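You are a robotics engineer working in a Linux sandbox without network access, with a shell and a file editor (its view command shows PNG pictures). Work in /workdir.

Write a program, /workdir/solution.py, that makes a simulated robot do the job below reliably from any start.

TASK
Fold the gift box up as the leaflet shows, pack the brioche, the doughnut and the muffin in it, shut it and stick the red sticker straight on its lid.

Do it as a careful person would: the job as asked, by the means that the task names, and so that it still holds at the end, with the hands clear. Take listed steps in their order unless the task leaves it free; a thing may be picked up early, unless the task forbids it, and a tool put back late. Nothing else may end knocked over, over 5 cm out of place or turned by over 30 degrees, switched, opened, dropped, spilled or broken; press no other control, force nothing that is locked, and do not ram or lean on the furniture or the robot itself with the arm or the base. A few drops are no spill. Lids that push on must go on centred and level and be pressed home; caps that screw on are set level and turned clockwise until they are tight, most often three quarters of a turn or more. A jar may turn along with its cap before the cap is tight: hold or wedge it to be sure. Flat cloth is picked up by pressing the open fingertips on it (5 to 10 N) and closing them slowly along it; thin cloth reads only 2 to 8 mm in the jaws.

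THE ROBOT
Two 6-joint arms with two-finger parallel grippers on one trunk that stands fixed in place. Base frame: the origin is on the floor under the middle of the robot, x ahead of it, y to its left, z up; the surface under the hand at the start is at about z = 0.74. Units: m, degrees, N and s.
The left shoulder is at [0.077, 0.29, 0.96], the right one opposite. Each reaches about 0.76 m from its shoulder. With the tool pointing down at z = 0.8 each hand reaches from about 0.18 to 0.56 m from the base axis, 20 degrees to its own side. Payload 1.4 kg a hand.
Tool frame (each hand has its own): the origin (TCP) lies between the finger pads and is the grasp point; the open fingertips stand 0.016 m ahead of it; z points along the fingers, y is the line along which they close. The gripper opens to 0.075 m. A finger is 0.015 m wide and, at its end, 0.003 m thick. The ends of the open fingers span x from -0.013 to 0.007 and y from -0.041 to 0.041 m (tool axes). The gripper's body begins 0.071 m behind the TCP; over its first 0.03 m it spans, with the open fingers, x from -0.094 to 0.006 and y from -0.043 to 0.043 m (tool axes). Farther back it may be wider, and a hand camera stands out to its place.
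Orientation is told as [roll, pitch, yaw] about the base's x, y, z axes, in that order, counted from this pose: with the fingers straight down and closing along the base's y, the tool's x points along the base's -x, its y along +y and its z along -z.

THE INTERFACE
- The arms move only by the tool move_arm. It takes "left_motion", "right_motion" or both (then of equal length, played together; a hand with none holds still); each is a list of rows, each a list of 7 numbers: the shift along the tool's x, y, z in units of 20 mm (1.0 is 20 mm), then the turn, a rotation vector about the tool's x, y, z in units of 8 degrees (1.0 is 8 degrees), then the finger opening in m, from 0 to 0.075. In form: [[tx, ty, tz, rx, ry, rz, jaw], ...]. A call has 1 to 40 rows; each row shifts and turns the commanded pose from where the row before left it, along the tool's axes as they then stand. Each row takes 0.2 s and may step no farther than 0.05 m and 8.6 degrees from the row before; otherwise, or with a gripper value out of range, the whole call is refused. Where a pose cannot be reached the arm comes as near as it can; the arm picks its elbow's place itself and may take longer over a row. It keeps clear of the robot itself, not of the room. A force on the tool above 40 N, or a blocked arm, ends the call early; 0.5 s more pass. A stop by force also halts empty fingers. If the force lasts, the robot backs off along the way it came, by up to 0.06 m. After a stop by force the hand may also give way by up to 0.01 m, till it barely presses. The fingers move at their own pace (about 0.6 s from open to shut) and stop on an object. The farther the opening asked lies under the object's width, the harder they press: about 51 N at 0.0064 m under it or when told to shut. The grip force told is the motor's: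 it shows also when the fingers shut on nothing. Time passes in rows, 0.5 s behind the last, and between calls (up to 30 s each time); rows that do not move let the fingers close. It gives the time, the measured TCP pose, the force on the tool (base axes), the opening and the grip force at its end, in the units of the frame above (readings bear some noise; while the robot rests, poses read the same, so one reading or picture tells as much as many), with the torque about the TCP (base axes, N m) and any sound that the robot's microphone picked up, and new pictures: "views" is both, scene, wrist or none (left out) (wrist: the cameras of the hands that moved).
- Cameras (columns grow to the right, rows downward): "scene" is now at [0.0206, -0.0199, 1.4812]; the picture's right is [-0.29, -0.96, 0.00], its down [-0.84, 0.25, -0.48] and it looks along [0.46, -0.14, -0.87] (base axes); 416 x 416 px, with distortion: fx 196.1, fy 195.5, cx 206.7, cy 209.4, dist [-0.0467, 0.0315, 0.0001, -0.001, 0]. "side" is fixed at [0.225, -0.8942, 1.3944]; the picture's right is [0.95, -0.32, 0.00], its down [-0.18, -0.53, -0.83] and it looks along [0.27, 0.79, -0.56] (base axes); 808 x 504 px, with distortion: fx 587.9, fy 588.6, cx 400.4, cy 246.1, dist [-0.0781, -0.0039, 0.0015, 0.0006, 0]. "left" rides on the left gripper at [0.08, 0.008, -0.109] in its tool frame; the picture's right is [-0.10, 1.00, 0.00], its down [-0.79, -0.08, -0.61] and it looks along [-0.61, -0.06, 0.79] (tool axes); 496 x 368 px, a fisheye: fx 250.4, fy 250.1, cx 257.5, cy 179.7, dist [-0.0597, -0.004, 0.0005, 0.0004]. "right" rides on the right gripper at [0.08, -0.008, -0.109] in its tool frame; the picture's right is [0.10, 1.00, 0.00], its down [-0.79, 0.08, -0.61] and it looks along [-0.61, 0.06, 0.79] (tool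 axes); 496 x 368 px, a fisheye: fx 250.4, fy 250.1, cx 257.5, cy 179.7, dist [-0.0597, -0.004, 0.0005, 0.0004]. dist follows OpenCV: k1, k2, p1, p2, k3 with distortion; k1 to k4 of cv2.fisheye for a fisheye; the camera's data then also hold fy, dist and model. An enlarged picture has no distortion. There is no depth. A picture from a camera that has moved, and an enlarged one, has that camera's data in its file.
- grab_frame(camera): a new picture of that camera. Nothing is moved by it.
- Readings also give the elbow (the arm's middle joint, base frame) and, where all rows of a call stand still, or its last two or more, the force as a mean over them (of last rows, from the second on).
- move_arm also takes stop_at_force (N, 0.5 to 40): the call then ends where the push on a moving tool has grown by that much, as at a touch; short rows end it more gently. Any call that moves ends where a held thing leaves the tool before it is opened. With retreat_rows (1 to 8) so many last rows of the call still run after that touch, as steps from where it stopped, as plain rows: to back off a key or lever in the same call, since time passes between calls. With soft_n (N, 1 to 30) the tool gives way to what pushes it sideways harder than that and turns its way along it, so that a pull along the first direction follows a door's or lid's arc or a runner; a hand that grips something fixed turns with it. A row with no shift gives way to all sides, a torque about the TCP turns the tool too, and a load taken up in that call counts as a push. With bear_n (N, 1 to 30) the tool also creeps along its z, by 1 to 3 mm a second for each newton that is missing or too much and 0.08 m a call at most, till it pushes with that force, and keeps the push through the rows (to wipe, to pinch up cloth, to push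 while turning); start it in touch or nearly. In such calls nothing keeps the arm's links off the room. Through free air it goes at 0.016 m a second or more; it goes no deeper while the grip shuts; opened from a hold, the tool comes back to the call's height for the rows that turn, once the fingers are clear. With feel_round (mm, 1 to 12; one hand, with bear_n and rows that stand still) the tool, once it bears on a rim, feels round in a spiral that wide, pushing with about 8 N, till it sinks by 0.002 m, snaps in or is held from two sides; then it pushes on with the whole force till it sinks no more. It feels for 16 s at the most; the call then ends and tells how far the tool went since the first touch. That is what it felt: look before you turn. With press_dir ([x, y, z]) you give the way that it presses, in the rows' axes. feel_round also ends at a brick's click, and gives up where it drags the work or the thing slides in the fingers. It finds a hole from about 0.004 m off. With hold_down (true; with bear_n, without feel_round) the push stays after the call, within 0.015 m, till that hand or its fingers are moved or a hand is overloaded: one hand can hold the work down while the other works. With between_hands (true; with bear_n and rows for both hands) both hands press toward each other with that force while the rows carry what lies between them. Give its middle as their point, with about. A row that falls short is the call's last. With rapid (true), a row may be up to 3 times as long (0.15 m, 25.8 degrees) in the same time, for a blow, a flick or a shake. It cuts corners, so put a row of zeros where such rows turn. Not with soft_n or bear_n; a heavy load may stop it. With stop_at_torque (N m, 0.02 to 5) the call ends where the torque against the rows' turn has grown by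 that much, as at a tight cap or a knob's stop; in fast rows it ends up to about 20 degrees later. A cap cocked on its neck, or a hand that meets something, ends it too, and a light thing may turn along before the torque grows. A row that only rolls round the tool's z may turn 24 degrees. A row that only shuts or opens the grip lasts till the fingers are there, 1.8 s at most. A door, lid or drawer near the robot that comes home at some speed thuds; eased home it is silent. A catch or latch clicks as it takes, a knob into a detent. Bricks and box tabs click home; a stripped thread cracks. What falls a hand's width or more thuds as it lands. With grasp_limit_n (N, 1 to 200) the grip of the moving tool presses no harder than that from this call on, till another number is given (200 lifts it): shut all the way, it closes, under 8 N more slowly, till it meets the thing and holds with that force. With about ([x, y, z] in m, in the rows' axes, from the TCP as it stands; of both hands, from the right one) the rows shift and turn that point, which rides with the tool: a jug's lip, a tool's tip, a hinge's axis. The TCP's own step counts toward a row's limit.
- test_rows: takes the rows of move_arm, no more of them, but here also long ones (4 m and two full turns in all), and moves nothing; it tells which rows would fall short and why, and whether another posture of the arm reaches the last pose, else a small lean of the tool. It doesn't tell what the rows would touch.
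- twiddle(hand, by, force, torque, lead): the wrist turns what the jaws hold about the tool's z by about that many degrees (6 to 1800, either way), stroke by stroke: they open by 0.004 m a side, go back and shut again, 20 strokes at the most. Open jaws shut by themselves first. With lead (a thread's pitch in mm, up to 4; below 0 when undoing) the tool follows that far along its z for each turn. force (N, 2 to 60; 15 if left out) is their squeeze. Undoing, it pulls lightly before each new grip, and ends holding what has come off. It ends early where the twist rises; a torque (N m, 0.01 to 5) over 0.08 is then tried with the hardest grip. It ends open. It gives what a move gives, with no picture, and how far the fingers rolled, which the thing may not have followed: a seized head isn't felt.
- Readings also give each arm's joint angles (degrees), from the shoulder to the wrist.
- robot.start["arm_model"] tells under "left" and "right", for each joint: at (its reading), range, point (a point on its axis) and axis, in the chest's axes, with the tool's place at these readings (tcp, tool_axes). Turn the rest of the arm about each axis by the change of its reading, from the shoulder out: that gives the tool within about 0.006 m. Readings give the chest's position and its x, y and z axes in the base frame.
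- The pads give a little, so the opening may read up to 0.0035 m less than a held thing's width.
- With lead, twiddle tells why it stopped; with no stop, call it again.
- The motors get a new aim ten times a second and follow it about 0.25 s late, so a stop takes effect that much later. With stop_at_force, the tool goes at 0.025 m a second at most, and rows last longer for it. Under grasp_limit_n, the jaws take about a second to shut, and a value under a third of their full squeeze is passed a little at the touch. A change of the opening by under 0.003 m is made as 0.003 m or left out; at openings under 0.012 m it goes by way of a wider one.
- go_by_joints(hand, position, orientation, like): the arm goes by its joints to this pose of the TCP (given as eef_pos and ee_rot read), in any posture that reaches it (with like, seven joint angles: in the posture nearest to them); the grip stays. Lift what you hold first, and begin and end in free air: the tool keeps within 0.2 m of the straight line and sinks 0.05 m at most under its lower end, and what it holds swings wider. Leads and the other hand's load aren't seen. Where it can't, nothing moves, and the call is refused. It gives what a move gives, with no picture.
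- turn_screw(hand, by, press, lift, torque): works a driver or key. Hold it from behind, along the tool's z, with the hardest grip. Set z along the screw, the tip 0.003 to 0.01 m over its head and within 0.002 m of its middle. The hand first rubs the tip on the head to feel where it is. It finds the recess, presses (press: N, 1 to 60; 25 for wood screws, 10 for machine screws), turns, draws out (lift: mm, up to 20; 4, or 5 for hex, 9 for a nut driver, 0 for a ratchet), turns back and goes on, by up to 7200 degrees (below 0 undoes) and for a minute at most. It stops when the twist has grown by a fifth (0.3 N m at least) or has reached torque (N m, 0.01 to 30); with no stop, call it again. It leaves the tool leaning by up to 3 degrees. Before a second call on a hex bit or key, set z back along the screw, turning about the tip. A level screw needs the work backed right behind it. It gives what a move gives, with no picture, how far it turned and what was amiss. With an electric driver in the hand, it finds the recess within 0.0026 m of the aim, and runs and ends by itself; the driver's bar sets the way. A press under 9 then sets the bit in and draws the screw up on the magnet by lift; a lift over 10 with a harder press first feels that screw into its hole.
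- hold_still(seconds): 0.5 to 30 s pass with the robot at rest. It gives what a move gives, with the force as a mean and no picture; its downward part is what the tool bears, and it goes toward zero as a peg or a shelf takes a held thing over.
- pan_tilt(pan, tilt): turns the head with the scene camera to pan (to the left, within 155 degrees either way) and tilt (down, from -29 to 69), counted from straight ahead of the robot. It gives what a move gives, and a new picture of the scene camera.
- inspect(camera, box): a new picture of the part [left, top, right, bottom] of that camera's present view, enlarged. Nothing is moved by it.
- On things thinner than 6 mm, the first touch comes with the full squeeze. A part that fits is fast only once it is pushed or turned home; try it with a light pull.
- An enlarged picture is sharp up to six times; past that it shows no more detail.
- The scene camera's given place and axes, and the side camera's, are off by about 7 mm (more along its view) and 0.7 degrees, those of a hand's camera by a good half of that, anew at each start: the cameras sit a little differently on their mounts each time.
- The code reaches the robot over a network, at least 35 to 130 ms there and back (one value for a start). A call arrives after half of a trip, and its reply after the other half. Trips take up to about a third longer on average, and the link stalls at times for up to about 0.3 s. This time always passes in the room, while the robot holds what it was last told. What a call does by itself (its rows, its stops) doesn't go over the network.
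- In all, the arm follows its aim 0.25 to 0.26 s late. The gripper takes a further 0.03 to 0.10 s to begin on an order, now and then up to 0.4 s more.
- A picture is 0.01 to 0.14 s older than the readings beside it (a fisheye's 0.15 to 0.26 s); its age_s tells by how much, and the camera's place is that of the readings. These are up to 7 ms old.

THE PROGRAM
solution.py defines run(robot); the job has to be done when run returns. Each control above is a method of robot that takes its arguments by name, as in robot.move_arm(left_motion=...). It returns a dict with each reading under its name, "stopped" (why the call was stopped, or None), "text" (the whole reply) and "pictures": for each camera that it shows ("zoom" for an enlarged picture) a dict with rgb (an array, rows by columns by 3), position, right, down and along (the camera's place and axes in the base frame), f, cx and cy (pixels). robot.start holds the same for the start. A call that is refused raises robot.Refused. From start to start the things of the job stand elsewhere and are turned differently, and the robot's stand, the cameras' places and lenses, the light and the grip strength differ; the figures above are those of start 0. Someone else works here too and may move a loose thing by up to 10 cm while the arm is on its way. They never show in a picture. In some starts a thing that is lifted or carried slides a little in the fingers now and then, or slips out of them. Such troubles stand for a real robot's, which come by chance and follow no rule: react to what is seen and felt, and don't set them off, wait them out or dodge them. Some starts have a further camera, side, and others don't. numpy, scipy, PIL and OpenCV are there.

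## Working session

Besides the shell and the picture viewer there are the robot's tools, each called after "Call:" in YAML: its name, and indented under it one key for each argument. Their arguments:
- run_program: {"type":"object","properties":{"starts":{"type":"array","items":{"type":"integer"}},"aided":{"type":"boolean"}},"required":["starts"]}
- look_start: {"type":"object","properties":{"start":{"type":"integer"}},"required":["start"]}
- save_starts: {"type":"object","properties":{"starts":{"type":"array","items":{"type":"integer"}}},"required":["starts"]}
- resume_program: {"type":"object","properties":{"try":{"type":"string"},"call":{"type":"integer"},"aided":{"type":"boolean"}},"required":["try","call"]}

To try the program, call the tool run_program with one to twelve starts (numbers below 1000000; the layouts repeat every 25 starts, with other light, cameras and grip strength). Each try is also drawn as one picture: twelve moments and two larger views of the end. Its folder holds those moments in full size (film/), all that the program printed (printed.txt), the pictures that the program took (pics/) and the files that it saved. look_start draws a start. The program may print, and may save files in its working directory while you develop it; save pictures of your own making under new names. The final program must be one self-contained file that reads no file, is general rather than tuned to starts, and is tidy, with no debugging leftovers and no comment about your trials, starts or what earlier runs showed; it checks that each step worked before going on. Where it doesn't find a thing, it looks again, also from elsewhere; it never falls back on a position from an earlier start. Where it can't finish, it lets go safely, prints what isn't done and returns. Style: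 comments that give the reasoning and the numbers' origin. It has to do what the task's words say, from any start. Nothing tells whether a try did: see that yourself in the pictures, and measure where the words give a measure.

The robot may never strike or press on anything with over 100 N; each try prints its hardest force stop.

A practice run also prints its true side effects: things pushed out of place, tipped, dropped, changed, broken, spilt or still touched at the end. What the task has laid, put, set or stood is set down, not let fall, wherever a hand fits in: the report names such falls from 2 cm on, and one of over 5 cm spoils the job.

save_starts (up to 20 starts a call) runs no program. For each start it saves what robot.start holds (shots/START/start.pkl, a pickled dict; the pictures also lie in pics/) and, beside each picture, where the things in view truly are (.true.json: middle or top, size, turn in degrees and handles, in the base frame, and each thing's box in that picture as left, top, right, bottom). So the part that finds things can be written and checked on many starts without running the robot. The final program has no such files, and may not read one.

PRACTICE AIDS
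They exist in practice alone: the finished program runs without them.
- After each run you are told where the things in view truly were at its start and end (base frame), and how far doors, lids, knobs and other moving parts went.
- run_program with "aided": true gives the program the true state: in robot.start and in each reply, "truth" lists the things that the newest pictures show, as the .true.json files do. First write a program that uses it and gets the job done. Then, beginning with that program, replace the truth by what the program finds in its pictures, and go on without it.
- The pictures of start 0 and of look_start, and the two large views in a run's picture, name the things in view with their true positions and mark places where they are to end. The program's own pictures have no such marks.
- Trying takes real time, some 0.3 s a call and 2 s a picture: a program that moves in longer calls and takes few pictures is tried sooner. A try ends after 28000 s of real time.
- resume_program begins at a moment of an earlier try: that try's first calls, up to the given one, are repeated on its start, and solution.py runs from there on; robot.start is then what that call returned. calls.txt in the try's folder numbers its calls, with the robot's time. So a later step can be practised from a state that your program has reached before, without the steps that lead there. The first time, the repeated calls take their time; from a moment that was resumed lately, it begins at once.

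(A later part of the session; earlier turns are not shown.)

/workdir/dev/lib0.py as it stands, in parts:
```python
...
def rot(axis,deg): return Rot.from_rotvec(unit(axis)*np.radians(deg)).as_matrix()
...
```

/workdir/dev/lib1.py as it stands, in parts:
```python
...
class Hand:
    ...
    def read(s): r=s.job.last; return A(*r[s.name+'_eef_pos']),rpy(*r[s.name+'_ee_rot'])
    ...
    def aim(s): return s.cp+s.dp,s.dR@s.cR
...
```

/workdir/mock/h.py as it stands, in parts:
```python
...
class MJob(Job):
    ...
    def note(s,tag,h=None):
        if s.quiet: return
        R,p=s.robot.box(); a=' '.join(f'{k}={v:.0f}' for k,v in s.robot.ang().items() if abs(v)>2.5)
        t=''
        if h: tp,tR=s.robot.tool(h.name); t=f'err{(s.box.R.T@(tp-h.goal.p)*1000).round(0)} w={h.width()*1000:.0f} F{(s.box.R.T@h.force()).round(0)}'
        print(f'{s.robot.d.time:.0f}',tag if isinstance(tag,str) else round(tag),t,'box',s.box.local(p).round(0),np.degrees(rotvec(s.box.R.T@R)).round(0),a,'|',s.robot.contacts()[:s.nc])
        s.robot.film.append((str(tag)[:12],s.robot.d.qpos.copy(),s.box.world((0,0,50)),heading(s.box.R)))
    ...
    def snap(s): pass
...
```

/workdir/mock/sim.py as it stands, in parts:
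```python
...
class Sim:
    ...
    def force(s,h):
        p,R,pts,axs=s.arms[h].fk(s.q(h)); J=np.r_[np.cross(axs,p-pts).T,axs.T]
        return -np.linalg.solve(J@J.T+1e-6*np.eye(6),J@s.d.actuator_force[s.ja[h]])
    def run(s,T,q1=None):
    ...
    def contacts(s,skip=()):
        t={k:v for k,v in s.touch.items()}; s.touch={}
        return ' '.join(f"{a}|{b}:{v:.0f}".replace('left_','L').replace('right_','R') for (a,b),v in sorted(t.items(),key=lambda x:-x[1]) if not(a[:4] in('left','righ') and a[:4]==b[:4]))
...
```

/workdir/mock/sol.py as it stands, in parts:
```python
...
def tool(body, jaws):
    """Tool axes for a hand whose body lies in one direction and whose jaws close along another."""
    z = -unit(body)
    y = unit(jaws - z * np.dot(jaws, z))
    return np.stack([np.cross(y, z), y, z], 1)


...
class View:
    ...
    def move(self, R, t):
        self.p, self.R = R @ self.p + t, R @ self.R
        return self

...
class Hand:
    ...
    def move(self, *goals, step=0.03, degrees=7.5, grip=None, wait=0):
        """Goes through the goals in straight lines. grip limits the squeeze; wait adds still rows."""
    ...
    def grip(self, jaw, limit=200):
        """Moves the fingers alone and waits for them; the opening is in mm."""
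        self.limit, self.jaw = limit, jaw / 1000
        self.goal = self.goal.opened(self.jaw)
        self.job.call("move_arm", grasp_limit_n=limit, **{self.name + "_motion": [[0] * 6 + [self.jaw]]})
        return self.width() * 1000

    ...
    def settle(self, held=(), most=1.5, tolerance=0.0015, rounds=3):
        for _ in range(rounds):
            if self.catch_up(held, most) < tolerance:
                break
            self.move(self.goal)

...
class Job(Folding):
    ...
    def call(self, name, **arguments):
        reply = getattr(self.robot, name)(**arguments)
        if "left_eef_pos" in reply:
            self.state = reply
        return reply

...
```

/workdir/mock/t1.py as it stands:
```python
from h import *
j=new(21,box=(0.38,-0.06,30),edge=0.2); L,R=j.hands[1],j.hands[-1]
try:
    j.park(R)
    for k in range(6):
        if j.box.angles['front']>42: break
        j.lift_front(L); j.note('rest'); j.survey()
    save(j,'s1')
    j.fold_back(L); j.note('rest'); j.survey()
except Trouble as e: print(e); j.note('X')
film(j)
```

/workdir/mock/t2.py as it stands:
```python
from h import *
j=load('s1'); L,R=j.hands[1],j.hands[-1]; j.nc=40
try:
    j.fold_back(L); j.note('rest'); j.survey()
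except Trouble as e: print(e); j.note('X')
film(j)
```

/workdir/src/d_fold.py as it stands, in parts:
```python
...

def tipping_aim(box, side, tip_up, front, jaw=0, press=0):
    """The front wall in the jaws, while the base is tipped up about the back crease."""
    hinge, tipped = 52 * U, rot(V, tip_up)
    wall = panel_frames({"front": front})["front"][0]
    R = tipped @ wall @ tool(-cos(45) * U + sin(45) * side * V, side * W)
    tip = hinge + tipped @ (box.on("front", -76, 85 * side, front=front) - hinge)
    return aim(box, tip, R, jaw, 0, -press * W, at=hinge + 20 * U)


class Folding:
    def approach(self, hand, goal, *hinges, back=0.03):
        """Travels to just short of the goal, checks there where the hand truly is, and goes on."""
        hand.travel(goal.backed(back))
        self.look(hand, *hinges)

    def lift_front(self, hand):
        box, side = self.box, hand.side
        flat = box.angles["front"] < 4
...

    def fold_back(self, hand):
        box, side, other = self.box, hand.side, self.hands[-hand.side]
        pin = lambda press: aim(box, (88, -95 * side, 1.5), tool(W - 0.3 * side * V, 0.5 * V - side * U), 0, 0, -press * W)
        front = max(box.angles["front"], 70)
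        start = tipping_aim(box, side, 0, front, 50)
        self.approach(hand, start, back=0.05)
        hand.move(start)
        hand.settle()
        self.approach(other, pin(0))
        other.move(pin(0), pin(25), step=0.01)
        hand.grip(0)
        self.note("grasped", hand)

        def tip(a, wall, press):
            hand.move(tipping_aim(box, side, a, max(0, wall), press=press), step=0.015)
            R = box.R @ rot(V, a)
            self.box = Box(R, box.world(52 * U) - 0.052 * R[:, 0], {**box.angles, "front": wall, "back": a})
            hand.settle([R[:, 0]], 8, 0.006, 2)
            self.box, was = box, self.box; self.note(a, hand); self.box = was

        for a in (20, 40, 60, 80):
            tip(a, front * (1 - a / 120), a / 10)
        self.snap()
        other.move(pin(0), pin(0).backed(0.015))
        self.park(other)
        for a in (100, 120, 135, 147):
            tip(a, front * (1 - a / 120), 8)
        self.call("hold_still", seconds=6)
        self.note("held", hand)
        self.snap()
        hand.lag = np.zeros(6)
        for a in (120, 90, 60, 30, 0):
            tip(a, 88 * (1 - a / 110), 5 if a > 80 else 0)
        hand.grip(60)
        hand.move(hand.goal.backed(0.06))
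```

```bash
cd /workdir && python3 - <<'E'
s=open('src/d_fold.py').read()
s=s.replace("at=hinge + 20 * U)","at=hinge + 10 * U + 85 * side * V)")
a=s.index('        for a in (20, 40, 60, 80)'); b=s.index('        self.snap()')
s=s[:a]+'''        for a, wall, press in ((25, 62, 0), (50, 55, 3), (70, 50, 10), (85, 45, 18)):
            tip(a, wall, press)
'''+s[b:]
s=s.replace('''        for a in (100, 120, 135, 147):
            tip(a, front * (1 - a / 120), 8)
''','''        for a, wall, press in ((100, 25, 18), (115, 8, 14), (130, 0, 8), (147, 0, 6)):
            tip(a, wall, press)
''')
open('src/d_fold.py','w').write(s)
s=open('mock/sim.py').read().replace("J@J.T+1e-6*np.eye(6)","J@J.T+3e-4*np.eye(6)"); open('mock/sim.py','w').write(s)
E
cd mock; time python3 t2.py | cut -c1-190
```

```text
86 grasped err[ 1. -1. -1.] w=1 F[-1.  3.  3.] box [ 0. -1.  0.] [ 0.  0. -0.] front=71 lid=8 tuck=4 | back|Rfm0:28 front|Lpadm:15 fearL|Lpadm:
88 25 err[ 0. -1. -6.] w=1 F[-1. -1. -5.] box [ 6. -1. 19.] [ 0. 21. -1.] front=64 back=21 lid=9 tuck=4 | back|Rfm0:27 front|Lpadm:22 front|Lpadp:
89 50 err[-2. -1. -3.] w=1 F[-4. -2. -2.] box [18.  0. 39.] [ 0. 47. -0.] front=58 back=47 lid=9 tuck=4 | back|Rfm0:27 front|Lpadm:17 fearL|Lpadm:
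91 70 err[-7.  3. -5.] w=1 F[-4. -3.  0.] box [30.  4. 47.] [ 1. 63. -1.] front=59 back=62 lid=8 tuck=4 | back|Rfm0:29 front|Lpadm:26 front|Lpadp:
94 85 err[-8.  3. -2.] w=1 F[-11.   1.  11.] box [44.  3. 52.] [ 1. 79. -1.] front=53 back=78 lid=8 tuck=4 | front|Lpadm:38 back|Rfm0:31 front|Lpadp:
105 100 err[  1.  11. -52.] w=1 F[3. 0. 3.] box [127.  14.  25.] [ 1. 25.  4.] front=96 back=52 lid=16 topR=12 innerR=10 wingR=15 | front|Lpadm:39 fearL|Lpadm:35 front|Lpad
107 115 err[-19.  11. -48.] w=1 F[ 6. -3. -0.] box [130.  12.  23.] [-1. 26.  3.] front=96 back=52 lid=17 topR=12 innerR=10 wingR=14 | front|Lpadp:20 fearL|Lpadm:18 front|Lpad
109 130 err[-27.  -2. -25.] w=1 F[-8.  3.  2.] box [140.  -3.  32.] [-3. 31.  1.] front=100 back=57 lid=21 topR=17 innerR=16 wingR=17 | front|Lpadp:20 fearL|Lpadm:18 front|Lpad
112 147 err[ 5. -4. 10.] w=1 F[-21.   5.   2.] box [181.  -2.  41.] [ 3. 20. -6.] front=125 back=58 lid=18 bearR=9 topR=22 innerR=21 wingR=18 | front|Lpadp:29 front|Lpadm:27 fearL|Lpad
118 held err[-16.  -1.  -5.] w=1 F[11.  4. -9.] box [-74.   5.  40.] [  12. -121.    5.] front=120 back=61 lid=21 bearR=9 topR=22 innerR=21 wingR=17 | front|Lpadm:27 fearL|Lpadm:26 front|Lpa
120 120 err[ -3.   2. -10.] w=1 F[ 6. -2.  0.] box [143.  13.  44.] [11. 17. -3.] front=102 back=50 lid=16 bearR=3 topR=12 innerR=11 wingR=11 | fearL|Lpadp:27 fearL|Lpadm:23 front|Lpad
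123 90 err[ -3.   0. -13.] w=1 F[-5.  3.  0.] box [90. 11. 49.] [ 9. 30. -0.] front=76 back=48 lid=15 tuck=3 bearR=3 topR=12 innerR=11 wingR=7 | front|Lpadm:28 fearL|Lpadp:21 front|Lpad
125 60 err[-1. -4.  4.] w=1 F[ 4. -3. -1.] box [40.  6. 51.] [ 7. 35.  1.] front=64 back=42 lid=10 bearR=3 topR=12 innerR=11 wingR=7 | front|Lpadm:20 fearL|Lpadp:18 front|Lpad
127 30 err[-5. -3.  5.] w=1 F[ 2. -0.  4.] box [ 7.  5. 31.] [ 7. 14.  0.] front=79 back=36 lid=6 bearR=3 topR=12 innerR=11 wingR=7 | fearL|Lpadp:18 front|Lpadp:15 front|Lpad
130 0 err[-1. -9.  7.] w=1 F[-1. -2.  5.] box [-0. -6.  3.] [ 2.  0. -0.] front=87 back=37 lid=6 bearR=3 topR=12 innerR=11 wingR=7 | fearL|Lpadp:20 front|Lpadm:20 front|Lpad
132 rest  box [ 5. -2. -0.] [ 0.  0. -4.] front=73 back=37 lid=6 bearR=3 topR=12 innerR=11 wingR=7 | base|Lfp0:10 front|Lpadp:5 fearL|Lpadm:2
real	0m18.053s
user	0m17.802s
sys	0m0.193s
```

```bash
cd /workdir/mock && python3 - <<'E'
s=open('h.py').read().replace("s.robot.contacts()[:s.nc]","' '.join(c for c in s.robot.contacts().split() if not any(k in c for k in s.skip))[:s.nc]").replace("    nc=90","    nc=90; skip=('pad',)"); open('h.py','w').write(s)
E
sed -i 's/j.nc=40/j.nc=80/; s/film(j)/film(j,8,pick=[0,2,3,4,5,6,7,8])/' t2.py; python3 t2.py | cut -c1-230 | head -6
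```

```text
86 grasped err[ 1. -1. -1.] w=1 F[-1.  3.  3.] box [ 0. -1.  0.] [ 0.  0. -0.] front=71 lid=8 tuck=4 | back|Rfm0:28 leaflet|tuck:2
88 25 err[ 0. -1. -6.] w=1 F[-1. -1. -5.] box [ 6. -1. 19.] [ 0. 21. -1.] front=64 back=21 lid=9 tuck=4 | back|Rfm0:27 leaflet|tuck:2
89 50 err[-2. -1. -3.] w=1 F[-4. -2. -2.] box [18.  0. 39.] [ 0. 47. -0.] front=58 back=47 lid=9 tuck=4 | back|Rfm0:27 leaflet|tuck:1
91 70 err[-7.  3. -5.] w=1 F[-4. -3.  0.] box [30.  4. 47.] [ 1. 63. -1.] front=59 back=62 lid=8 tuck=4 | back|Rfm0:29 leaflet|tuck:1
94 85 err[-8.  3. -2.] w=1 F[-11.   1.  11.] box [44.  3. 52.] [ 1. 79. -1.] front=53 back=78 lid=8 tuck=4 | back|Rfm0:31 fearR|Rbody:7 leaflet|tuck:1
105 100 err[  1.  11. -52.] w=1 F[3. 0. 3.] box [127.  14.  25.] [ 1. 25.  4.] front=96 back=52 lid=16 topR=12 innerR=10 wingR=15 | back|Rfm0:29 fearL|Lfp2:25 front|Lfm0:14 front|Lfm1:12 fearR|Rbody:12 leaflet|ou
```

View /workdir/dev/m.png

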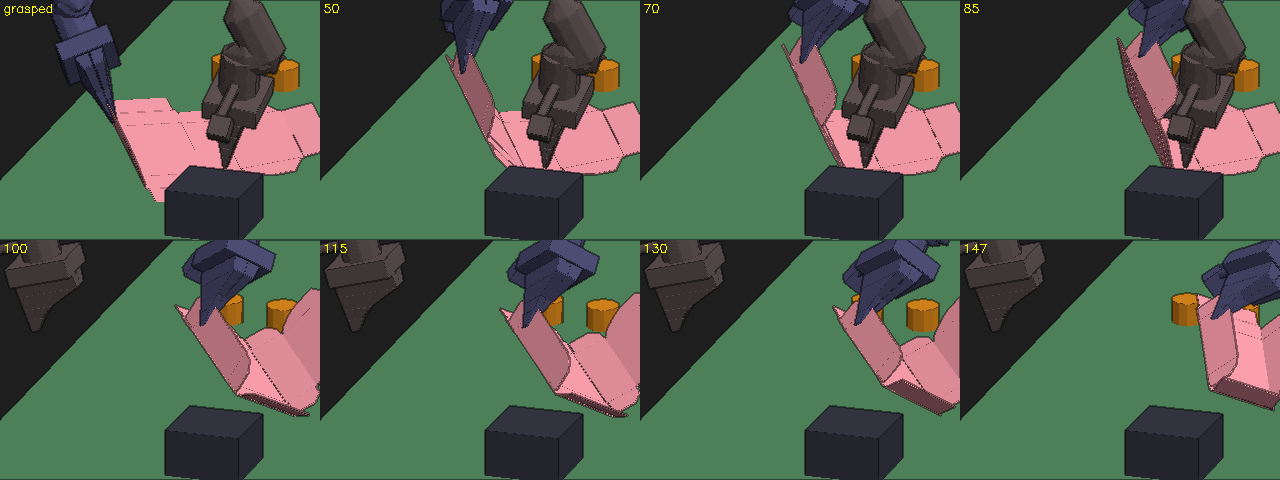

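```bash
cd /workdir && python3 - <<'E'
s=open('src/d_fold.py').read()
a=s.index('def tipping_aim'); b=s.index('class Folding')
s=s[:a]+'''def tipping_aim(box, side, tip_up, front, depth=32, jaw=0, press=0):
    """The front wall so many mm deep in the jaws, while the base is tipped up about the back crease."""
    hinge, tipped = 52 * U, rot(V, tip_up)
    R = tipped @ rot(V, front) @ tool(-cos(38) * U + sin(38) * side * V, side * W)
    tip = hinge + tipped @ (box.on("front", depth - 108, 100 * side, front=front) - hinge)
    return aim(box, tip, R, jaw, 0, -press * W, at=hinge + 30 * U + 90 * side * V)


'''+s[b:]
a=s.index('    def fold_back')
s=s[:a]+'''    def fold_back(self, hand):
        box, side = self.box, hand.side
        at = lambda *args, **more: tipping_aim(box, side, *args, **more)
        start = at(0, 70, jaw=60)
        self.approach(hand, start, back=0.05)
        hand.move(start)
        hand.settle()
        hand.grip(0)
        self.note("grasped", hand)
        hand.move(at(10, 80), at(30, 85, press=1), at(50, 90, press=2))
        self.note("first", hand)
        self.call("hold_still", seconds=3)
        hand.move(at(35, 70), at(20, 52))
        hand.settle()
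        hand.grip(50)
        self.note("open", hand)
        self.snap()
        hand.move(at(20, 52, 74, 50), step=0.015)
        hand.settle()
        self.note("deep", hand)
        hand.grip(0, 12)
        self.note("shut", hand)
        hand.move(at(45, 27, 74), at(72, 0, 74), step=0.015)
        hand.grip(0)
        self.note("gripped", hand)
        hand.move(at(95, 0, 74, press=6), at(120, 0, 74, press=6), at(147, 0, 74, press=6))
        self.note("147", hand)
        hand.settle([W], 5, 0.004, 1)
        self.call("hold_still", seconds=6)
        self.note("held", hand)
        self.snap()
        hand.lag = np.zeros(6)
        hand.move(at(120, 0, 74, press=4), at(90, 0, 74, press=1))
        self.note("90", hand)
        hand.grip(60)
        self.note("open", hand)
        self.snap()
        hand.move(at(88, 15, 32, 60), step=0.015)
        hand.grip(0)
        self.note("shallow", hand)
        hand.move(at(60, 30), at(30, 60), at(0, 88, press=3))
        hand.settle([W])
        self.note("down", hand)
'''
open('src/d_fold.py','w').write(s)
E
cd mock; sed -i 's/>42/>30/' t1.py; python3 t1.py | grep -v "shut\|rolled" | cut -c1-190
```

```text
14 rest  box [ 2. -1. -0.] [-0. -0. -0.] front=8 | base|Lfp0:13 leaflet|tuck:0
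27 rest  box [ 5. -1. -0.] [-0. -0. -0.] front=23 | base|Lfp0:26 front|Lfp0:12 leaflet|tuck:1
41 rest  box [ 9. -1. -0.] [-0. -0. -0.] front=32 back=3 lid=4 | base|Lfp0:25 leaflet|tuck:1
47 grasped err[ 6. -8.  7.] w=1 F[-0.  3.  4.] box [11. -8.  1.] [-0. -0.  0.] front=68 back=5 lid=7 tuck=4 | leaflet|tuck:1
50 first err[ 2. -3. -3.] w=1 F[-7.  2.  2.] box [18. -3. 35.] [ 0. 42. -1.] front=96 back=41 lid=11 tuck=4 | leaflet|tuck:1
59 open err[ 0. -1.  0.] w=50 F[ 1. -1.  2.] box [ 6. -2.  5.] [ 0.  6. -0.] front=54 back=15 | leaflet|tuck:1
61 deep err[-0. -1. -0.] w=50 F[-2. -2.  4.] box [ 6. -2.  5.] [ 0.  6. -0.] front=54 back=15 | 
65 gripped err[ -5.   8. -12.] w=3 F[-2.  1. -2.] box [58.  7. 34.] [ 0. 40. -1.] front=34 back=39 lid=24 tuck=7 | leaflet|tuck:1 fearL|Lfp3:1 front|Lfp2:1
68 147 err[-18.   8.  -8.] w=1 F[-16.   8.   9.] box [145.   8.  16.] [ 0. 18. -3.] front=127 back=40 lid=29 tuck=3 topR=3 innerR=3 wingR=19 | base|Lfp0:155 innerR|leaflet:6 leaflet|tuck:1 l
74 held err[ 16.  -4. -27.] w=1 F[-13.   6.   4.] box [171.  -4.   5.] [ 0.  5. -8.] front=135 back=42 lid=21 bearR=17 topR=14 innerR=13 wingR=18 | base|Lfp0:97 front|Lfm1:37 front|Lfm0:36 l
77 90 err[-6.  6. -9.] w=1 F[ 4. -4. -1.] box [95. 16. 37.] [ 9. 13. -0.] front=79 back=28 lid=21 tuck=4 bearR=8 topR=4 innerR=4 wingR=8 | front|Lfm1:13 back|leaflet:4 fearR|outerR:2 bearR|l
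78 open err[-3.  4. -7.] w=60 F[ 4. -3. -0.] box [97. 19. -0.] [-0.  0. -4.] front=79 back=20 lid=15 bearR=8 topR=4 innerR=4 wingR=8 | leaflet|tuck:0
80 shallow err[-2. -1. -2.] w=-2 F[-4.  2. -2.] box [97. 19. -0.] [-0.  0. -4.] front=79 back=20 lid=15 bearR=8 topR=4 innerR=4 wingR=8 | 
85 down err[ -6.  16. -17.] w=-2 F[ 1. -1.  3.] box [97. 19. -0.] [-0.  0. -4.] front=79 back=20 lid=15 bearR=8 topR=4 innerR=4 wingR=8 | 
85 rest  box [97. 19. -0.] [-0.  0. -4.] front=79 back=20 lid=15 bearR=8 topR=4 innerR=4 wingR=8 | 
```

```bash
cd /workdir && ls && wc -l src/*.py mock/*.py dev/aid.py
```

```text
__pycache__
dev
mock
pics
runs
shots
solution.py
src
start0
   226 src/a_geometry.py
   202 src/b_vision.py
   216 src/c_hand.py
   106 src/d_fold.py
    79 src/e_job.py
    11 mock/f2.py
    20 mock/feas.py
    42 mock/h.py
   198 mock/sim.py
   829 mock/sol.py
    11 mock/t1.py
     6 mock/t2.py
    59 dev/aid.py
  2005 total
```

```bash
cd /workdir && cat src/a_geometry.py src/b_vision.py
```

```text
import cv2
import numpy as np
from scipy.spatial import cKDTree
from scipy.spatial.transform import Rotation

TABLE = 0.74
U, V, W = np.eye(3)


class Trouble(Exception):
    """A step did not go as it should; the caller looks again and retries, or gives up."""


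# ---------------------------------------------------------------- geometry

def vec(*values):
    return np.array(values, float)


def unit(v):
    v = np.asarray(v, float)
    return v / np.linalg.norm(v, axis=-1, keepdims=True)


def sin(degrees):
    return np.sin(np.radians(degrees))


def cos(degrees):
    return np.cos(np.radians(degrees))


def turn(rotvec):
    return Rotation.from_rotvec(rotvec).as_matrix()


def rotvec(R):
    return Rotation.from_matrix(R).as_rotvec()


def rot(axis, degrees):
    return turn(unit(axis) * np.radians(degrees))


def heading(R):
    return np.degrees(np.arctan2(R[1, 0], R[0, 0]))


def wrap(degrees):
    return (degrees + 180) % 360 - 180


def tool(body, jaws):
    """Tool axes for a hand whose body lies in one direction and whose jaws close along another."""
    z = -unit(body)
    y = unit(jaws - z * np.dot(jaws, z))
    return np.stack([np.cross(y, z), y, z], 1)


# ---------------------------------------------------------------- the arms

# Lengths and ranges are those of robot.start["arm_model"]; side is +1 for left, -1 for right.
UPPER_ARM, FOREARM, WRIST, ELBOW_KINK = 0.264, 0.2522, 0.074, 13.76
TCP_FROM_WRIST = vec(0.044, 0, 0.1663)
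# The elbow counts as at its end 10 degrees before the arm is straight.
JOINT_RANGE = np.array([[-148, 173], [-88, 118], [24, 175], [-88, 88], [2, 178], [-118, 118]])
# N m per radian: the torque that is read, over the lag of each joint behind its command.
JOINT_STIFFNESS = vec(80, 80, 80, 10, 10, 10)


def joints(side, p, R):
    """Joint angles for TCP poses, nan where they are too far away."""
    x, y, z = R[..., 0], R[..., 1], R[..., 2]
    at = p - R @ TCP_FROM_WRIST - vec(0.06, 0.3 * side, 0.96)
    swing = np.arctan2(at[..., 1], at[..., 0])
    c, s = np.cos(swing), np.sin(swing)
    dip = np.arctan2(-z[..., 2], z[..., 0] * c + z[..., 1] * s)
    out = np.hypot(at[..., 0], at[..., 1]) - 0.02 - WRIST * np.cos(dip)
    up = at[..., 2] + WRIST * np.sin(dip)
    d = np.hypot(out, up)
    with np.errstate(invalid="ignore"):
        lift = np.arccos((UPPER_ARM**2 + d**2 - FOREARM**2) / (2 * UPPER_ARM * d))
        bend = np.arccos((d**2 - UPPER_ARM**2 - FOREARM**2) / (2 * UPPER_ARM * FOREARM))
        sideways = np.arcsin(z[..., 1] * c - z[..., 0] * s)
    shoulder = np.arctan2(out, up) - lift
    elbow = bend + np.radians(ELBOW_KINK)
    axis = np.stack([np.sin(dip) * c, np.sin(dip) * s, np.cos(dip)], -1)
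    roll = np.arctan2(np.sum(axis * y, -1), -np.sum(axis * x, -1))
    return np.degrees(np.stack([-side * swing, shoulder, elbow, dip - shoulder - elbow + np.pi / 2,
                                np.pi / 2 + side * sideways, -side * roll], -1))


def forward(side, q):
    """TCP positions, tool axes, and the places of elbow and wrist joints, for joint angles."""
    q1, q2, q3, q4, q5, q6 = np.moveaxis(np.asarray(q, float)[..., None], -2, 0)
    out = cos(q1) * U - side * sin(q1) * V
    across = np.cross(W, out)
    elbow = vec(0.06, 0.3 * side, 0.96) + (0.02 + UPPER_ARM * sin(q2)) * out + UPPER_ARM * cos(q2) * W
    slope, dip = q2 + q3 - ELBOW_KINK, q2 + q3 + q4 - 90
    knuckle = elbow + FOREARM * (sin(slope) * out + cos(slope) * W)
    ahead = cos(dip) * out - sin(dip) * W
    wrist = knuckle + WRIST * ahead
    z = sin(q5) * ahead - side * cos(q5) * across
    back = -sin(dip) * out - cos(dip) * W
    x = cos(q6) * back - side * sin(q6) * np.cross(z, back)
    R = np.stack([x, np.cross(z, x), z], -1)
    return wrist + R @ TCP_FROM_WRIST, R, (elbow, knuckle, wrist)


def jacobian(side, q):
    """Shift and turn of the TCP for a radian of each joint."""
    p, R, _ = forward(side, q + np.vstack([np.zeros(6), np.degrees(1e-4) * np.eye(6)]))
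    return np.vstack([(p[1:] - p[0]).T, rotvec(R[1:] @ R[0].T).T]) / 1e-4


def joint_margin(q):
    margin = np.minimum(q - JOINT_RANGE[:, 0], JOINT_RANGE[:, 1] - q).min(-1)
    return np.nan_to_num(margin, nan=-99)


def hand_balls(jaw):
    """Balls (x, y, z, radius in the tool's axes) that cover fingers, body, motor and camera."""
    finger = [(1, 2, 11, 5), (-3, 3, 0, 8), (-8, 4, -16, 12), (-8, 6, -40, 14), (-34, 6, -36, 14),
              (-58, 8, -48, 14), (-82, 8, -56, 14), (-8, 8, -62, 14)]
    balls = [(x, k * (jaw * 500 + y), z, r) for x, y, z, r in finger for k in (-1, 1)]
    balls += [(x, y, -86, 19) for x in (-10, -44, -78) for y in (-27, 0, 27)]
    balls += [(-44, 0, z, 34) for z in (-115, -140, -166)]
    balls += [(20, 0, -124, 14), (50, 0, -123, 12), (90, 0, -120, 26)]
    return np.array(balls) / 1000


def arm_balls(side, q, jaw):
    """Centres and radii of balls that cover the hand and the arm from the elbow on."""
    p, R, (elbow, knuckle, wrist) = forward(side, q)
    hand = hand_balls(jaw)
    centres = p[..., None, :] + np.einsum("...ij,nj->...ni", R, hand[:, :3])
    links = [knuckle + (wrist - knuckle) / 2]
    links += [knuckle + (elbow - knuckle) * k for k in np.linspace(0, 1, 6)]
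    return np.concatenate([centres, np.stack(links, -2)], -2), np.r_[hand[:, 3], [0.04] * 7]


# ---------------------------------------------------------------- the blank

def blank_panels():
    """Each panel's parent, hinge and outline, in mm on the flat blank: u runs from the middle of
    the base towards the lid, v to the left. The outlines were measured in enlarged pictures."""
    def whole(half):
        return half + [(u, -v) for u, v in half[::-1]]

    panels = {
        "base": (None, None, whole([(-52, 115.7), (52, 115.7)])),
        "front": ("base", (0, -52), whole([(-52, 113.9), (-108.2, 113.9), (-108.2, 10.8),
                                           (-102.8, 9.5), (-99, 5.6), (-97.3, 0.5)])),
        "back": ("base", (0, 52), whole([(52, 113.9), (107.8, 113.9)])),
        "lid": ("back", (0, 107.8), whole([(107.8, 108), (209.3, 108)])),
        "tuck": ("lid", (0, 209.3), whole([(209.3, 103.6), (239.2, 103.6), (245.8, 102.1),
                                           (253.3, 97.5), (258.4, 89.8), (260.2, 81)]))}
    ear = [(54.5, 113.5), (54.5, 158.7), (58, 162), (91, 162), (105, 137), (106.5, 113.5)]
    wing = [(110.3, 107.7), (111.3, 116.3), (114.5, 123.3), (120, 131), (130.5, 141),
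            (140.2, 148.2), (153.5, 155.8), (187.8, 155.8), (205.3, 107.7)]
    for side, s in SIDE_NAME.items():
        for name, parent, hinge, outline in (
                ("front_ear", "front", 113.5, [(-u, v) for u, v in ear]),
                ("back_ear", "back", 113.5, ear),
                ("outer", "base", 115.7, [(-53, 115.7), (-53, 171.8), (53, 171.8), (53, 115.7)]),
                ("top", "outer" + s, 171.8, [(-50, 171.8), (-49.8, 176.4), (49.8, 176.4), (50, 171.8)]),
                ("inner", "top" + s, 176.4, [(-49.8, 176.4), (-47, 231.8), (47, 231.8), (49.8, 176.4)]),
                ("wing", "lid", 107.7, wing)):
            panels[name + s] = (parent, (1, side * hinge), [(u, side * v) for u, v in outline])
    return panels


SIDE_NAME = {1: "_left", -1: "_right"}
PANELS = blank_panels()
HINGES = list(PANELS)[1:]


def panel_mask(outline):
    """The panel on a grid of half millimetres, 275 mm each way from the middle of the base."""
    mask = np.zeros((1100, 1100), np.uint8)
    cv2.fillPoly(mask, [np.round((np.array(outline)[:, ::-1] + 275) * 2).astype(np.int32)], 1)
    return mask.astype(bool)


MASKS = {name: panel_mask(outline) for name, (_, _, outline) in PANELS.items()}
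SURFACE = {name: (np.argwhere(mask[::12, ::12, None]) * 6 - vec(275, 275, 0)) / 1000
           for name, mask in MASKS.items()}


def panel_frames(angles):
    """For each panel, the turn and shift that take it from the flat blank to the folded box."""
    frames = {"base": (np.eye(3), vec(0, 0, 0.00075))}
    for name in HINGES:
        parent, (axis, at), _ = PANELS[name]
        angle = angles.get(name, 0) * np.sign(at)
        R = np.eye(3)
        R[axis, axis] = R[2, 2] = cos(angle)
        R[2, axis], R[axis, 2] = sin(angle), -sin(angle)
        pivot = np.eye(3)[axis] * at / 1000
        parent_R, parent_t = frames[parent]
        frames[name] = (parent_R @ R, parent_t + parent_R @ (pivot - R @ pivot))
    return frames


class Box:
    """Where the box stands (R, p) and how far each hinge is folded."""

    def __init__(self, R, p, angles=()):
        self.R, self.p = R, p
        self.angles = {**dict.fromkeys(HINGES, 0.0), **dict(angles)}

    def world(self, mm):
        return self.p + np.asarray(mm) @ self.R.T / 1000

    def local(self, p):
        return (p - self.p) @ self.R * 1000

    def on(self, panel, u, v, lift=0, **angles):
        """Where a point of the flat blank is now, in mm in the box's axes."""
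        R, t = panel_frames({**self.angles, **angles})[panel]
        return R @ vec(u, v, lift) + t * 1000

    def surface(self):
        frames = panel_frames(self.angles)
        points = np.vstack([SURFACE[name] @ R.T + t for name, (R, t) in frames.items()])
        return self.world(points * 1000)


# ---------------------------------------------------------------- pictures

class View:
    """A picture and its camera; the columns of R are the picture's right, down and line of sight."""

    def __init__(self, picture):
        self.data, self.rgb = picture, picture["rgb"]
        self.p = vec(*picture["position"])
        self.R = np.stack([picture["right"], picture["down"], picture["along"]], 1).astype(float)
        self.focal = vec(picture["f"], picture.get("fy", picture["f"]))
        self.centre = vec(picture["cx"], picture["cy"])

    def move(self, R, t):
        self.p, self.R = R @ self.p + t, R @ self.R
        return self

    def project(self, points):
        d = (points - self.p) @ self.R
        flat, k = d[..., :2] / np.maximum(d[..., 2:], 1e-3), self.data.get("dist")
        if k is not None:
            r = np.linalg.norm(flat, axis=-1, keepdims=True) + 1e-9
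            if self.data["model"] == "fisheye":
                angle = np.arctan(r)
                flat = flat * angle * np.polyval([*k[::-1], 1], angle**2) / r
            else:
                # The two tangential terms are under half a pixel and are left out.
                flat = flat * np.polyval([k[4], k[1], k[0], 1], r**2)
        return flat * self.focal + self.centre

    def rays(self, pixels):
        """Directions through pixels of an enlarged picture, which has no distortion."""
        flat = (np.asarray(pixels, float) - self.centre) / self.focal
        return unit(np.concatenate([flat, np.ones_like(flat[..., :1])], -1) @ self.R.T)

    def on_level(self, pixels, z):
        rays = self.rays(pixels)
        return self.p + rays * (z - self.p[2]) / rays[..., 2:]

    def colours(self, points, image):
        pixels = self.project(points).astype(np.float32).reshape(len(points), -1, 2)
        found = cv2.remap(image, pixels[..., 0], pixels[..., 1], cv2.INTER_LINEAR)
        return found.reshape(points.shape[:-1] + image.shape[2:])


def is_pink(rgb):
    """Pink has more red than green, and, unlike wood or pastry, about as much blue as green."""
    r, g, b = np.moveaxis(rgb.astype(np.float32), -1, 0)
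    tone = (r - g) / (r + g + 20)
    return (tone > 0.045) & (tone < 0.33) & (b > 0.82 * g)


def outline_samples():
    """Points every 4 mm along all panels' outlines: owner, place, direction and outward normal."""
    rows = []
    for owner, (_, _, outline) in enumerate(PANELS.values()):
        corners = np.c_[outline, np.zeros(len(outline))] / 1000
        following = np.roll(corners, -1, 0)
        up = unit(np.cross(corners, following).sum(0))
        for a, b in zip(corners, following):
            count = int(np.linalg.norm(b - a) / 0.004 + 0.3)
            rows += [(owner, a + (b - a) * (k + 0.5) / count, unit(b - a), np.cross(unit(b - a), up))
                     for k in range(count)]
    return [np.array(column) for column in zip(*rows)]


def carried_by(hinge):
    """Which panels move when this hinge turns."""
    def hangs_on(name):
        return name is not None and (name == hinge or hangs_on(PANELS[name][0]))
    return np.array([hangs_on(name) for name in PANELS])


OWNER, EDGE_AT, EDGE_ALONG, EDGE_OUT = outline_samples()
CARRIED = {hinge: carried_by(hinge) for hinge in HINGES}


def placed_frames(box):
    frames = panel_frames(box.angles).values()
    return np.array([box.R @ R for R, _ in frames]), np.array([box.p + box.R @ t for _, t in frames])


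def first_panel(frames, eye, rays):
    """The panel that each ray meets first, or -1."""
    nearest, who = np.full(len(rays), np.inf), np.full(len(rays), -1)
    for index, (R, t, mask) in enumerate(zip(*frames, MASKS.values())):
        origin, d = (eye - t) @ R, rays @ R
        along = -origin[2] / np.where(np.abs(d[:, 2]) < 1e-9, 1e-9, d[:, 2])
        cell = np.clip(np.round((origin[:2] + along[:, None] * d[:, :2]) * 2000 + 550), 0, 1099).astype(int)
        hit = mask[cell[:, 0], cell[:, 1]] & (along > 0) & (along < nearest)
        nearest[hit], who[hit] = along[hit], index
    return who


def hidden(eye, points, balls):
    """Whether one of the balls lies between the eye and each point."""
    centres, radii = balls
    rays, offsets = unit(points - eye), centres - eye
    along = rays @ offsets.T
    miss = np.sum(offsets**2, 1) - along**2
    return ((miss < radii**2) & (along > 0.05) & (along < np.linalg.norm(points - eye, axis=1)[:, None])).any(1)


class Edges:
    """The box's edges that a camera should see, and how the picture changes across each."""

    def __init__(self, view, box, balls, reach, only=None):
        Rs, ts = frames = placed_frames(box)
        index = np.arange(len(OWNER)) if only is None else np.flatnonzero(only[OWNER])
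        R = Rs[OWNER[index]]
        points = np.einsum("nij,nj->ni", R, EDGE_AT[index]) + ts[OWNER[index]]
        sight = unit(points - view.p)
        across = unit(np.cross(sight, np.einsum("nij,nj->ni", R, EDGE_ALONG[index])) + 1e-12)
        facing = np.einsum("nij,nj,ni->n", R, EDGE_OUT[index], across)
        across *= np.sign(facing)[:, None]
        behind = first_panel(frames, view.p, points + 0.003 * across - view.p)
        seen = first_panel(frames, view.p, points - 0.0012 * across - view.p) == OWNER[index]
        # Two panels that lie nearly parallel are lit alike and show no edge between them.
        seen &= (behind < 0) | (np.abs(np.sum(Rs[behind][:, :, 2] * R[:, :, 2], 1)) < 0.97)
        pixel = view.project(points)
        seen &= (pixel > 4).all(1) & (pixel < np.array(view.rgb.shape[1::-1]) - 4).all(1)
        seen &= (np.abs(facing) > 0.15) & ~hidden(view.p, points, balls)
        self.index, self.points, self.across = index[seen], points[seen], across[seen]
        self.outline = behind[seen] < 0
        # The card is 1.5 mm thick, so its outline stands out from its middle plane.
        self.proud = 0.00075 * np.abs(np.sum(R[seen][:, :, 2] * self.across, 1))
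        self.offsets = np.linspace(-1, 1, 61) * (reach + 0.004)
        self.strength = np.zeros((seen.sum(), 61))
        if seen.any():
            self.measure(view, reach)

    def measure(self, view, reach):
        if not hasattr(view, "smooth"):
            view.smooth = cv2.GaussianBlur(view.rgb.astype(np.float32), (0, 0), 0.8)
        line = self.points[:, None] + (self.proud[:, None] + self.offsets)[..., None] * self.across[:, None]
        rgb = view.colours(line, view.smooth)
        pixel = np.median(np.linalg.norm(self.points - view.p, axis=1)) / view.focal[0]
        gap = int(np.clip(np.ceil(max(0.001, 1.8 * pixel) / (self.offsets[1] - self.offsets[0])), 1, 12))
        inside, outside = rgb[:, :-2 * gap], rgb[:, 2 * gap:]
        red = (inside[..., 0] - inside[..., 1]) - (outside[..., 0] - outside[..., 1])
        against_room = np.where(is_pink(outside), 0, np.maximum(red, 0) / (inside[..., 0] + 10))
        shade = np.abs(np.log((inside.sum(-1) + 10) / (outside.sum(-1) + 10)))
        against_card = np.where(is_pink(outside), np.maximum(shade - 0.02, 0), 0)
        step = np.where(self.outline[:, None], against_room, against_card) * is_pink(inside)
        self.strength[:, gap:-gap] = step
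        self.strength[:, np.abs(self.offsets) > reach + 0.002] = 0
        self.gap = gap

    def found(self, reach):
        """How far out each edge was found, and how much that is to be trusted."""
        best = (np.sqrt(self.strength) * np.exp(-0.5 * (self.offsets / reach)**2)).argmax(1)[:, None]
        window = np.clip(best + np.arange(-2 * self.gap, 2 * self.gap + 1), 0, 60)
        strength = np.take_along_axis(self.strength, window, 1)
        weight = np.maximum(strength - 0.5 * strength.max(1, keepdims=True), 0)
        offset = (weight * self.offsets[window]).sum(1) / (weight.sum(1) + 1e-9)
        return offset, np.minimum(strength.max(1) / 0.08, 1)


def fit_box(view, box, balls, pivot, doubt, hinges, reaches=(0.014, 0.008, 0.004, 0.0025, 0.0025)):
    """Fits the box to a picture. doubt is the covariance of its shift and turn about the pivot;
    hinges gives the spread of each angle in degrees. Returns the box, the shift and turn, the
    covariance of all that was fitted, and the share of the edges that were found in place."""
    names = list(hinges)
    prior = np.zeros((6 + len(names),) * 2)
    prior[:6, :6] = np.linalg.inv(doubt)
    prior[6:, 6:] = np.diag(1 / np.radians([hinges[name] for name in names])**2)
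    x, fitted = np.zeros(len(prior)), box
    for reach in reaches:
        edges = Edges(view, fitted, balls, reach)
        if len(edges.index) < 12:
            return box, np.zeros(6), np.linalg.inv(prior), 0
        offset, trust = edges.found(reach)
        target = edges.points + offset[:, None] * edges.across
        owner = OWNER[edges.index]
        for _ in range(4):
            Rs, ts = placed_frames(fitted)
            points = np.einsum("nij,nj->ni", Rs[owner], EDGE_AT[edges.index]) + ts[owner]
            miss = np.sum((points - target) * edges.across, 1)
            columns = [edges.across, np.cross(points - pivot, edges.across)]
            for name in names:
                k, (axis, at) = list(PANELS).index(name), PANELS[name][1]
                spin = Rs[k] @ np.cross(np.eye(3)[axis], W) * np.sign(at)
                motion = np.cross(spin, points - ts[k] - Rs[k][:, axis] * at / 1000)
                columns.append((np.sum(motion * edges.across, 1) * CARRIED[name][owner])[:, None])
            J = np.hstack(columns)
            # Neighbouring samples share their errors, hence 1.5 mm each though an edge is found to 0.3 mm.
            weight = trust / (1 + (miss / max(0.0008, reach / 4))**2) / 0.0015**2
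            information = prior + J.T @ (J * weight[:, None])
            x -= np.linalg.solve(information, J.T @ (weight * miss) + prior @ x)
            angles = {name: box.angles[name] + np.degrees(change) for name, change in zip(names, x[6:])}
            fitted = Box(turn(x[3:6]) @ box.R, pivot + x[:3] + turn(x[3:6]) @ (box.p - pivot), {**box.angles, **angles})
    share = np.mean(((trust > 0.3) & (np.abs(miss) < 0.0015))[edges.outline]) if edges.outline.any() else 0
    return fitted, x[:6], np.linalg.inv(information), share


def scan_hinge(view, box, balls, name, angles):
    """The angle at which the edges that hang on this hinge match the picture best."""
    def score(angle):
        edges = Edges(view, Box(box.R, box.p, {**box.angles, name: angle}), balls, 0.002, CARRIED[name])
        return np.sum(np.minimum(edges.strength.max(1) / 0.08, 1) - 0.4)
    return max(angles, key=score)
```

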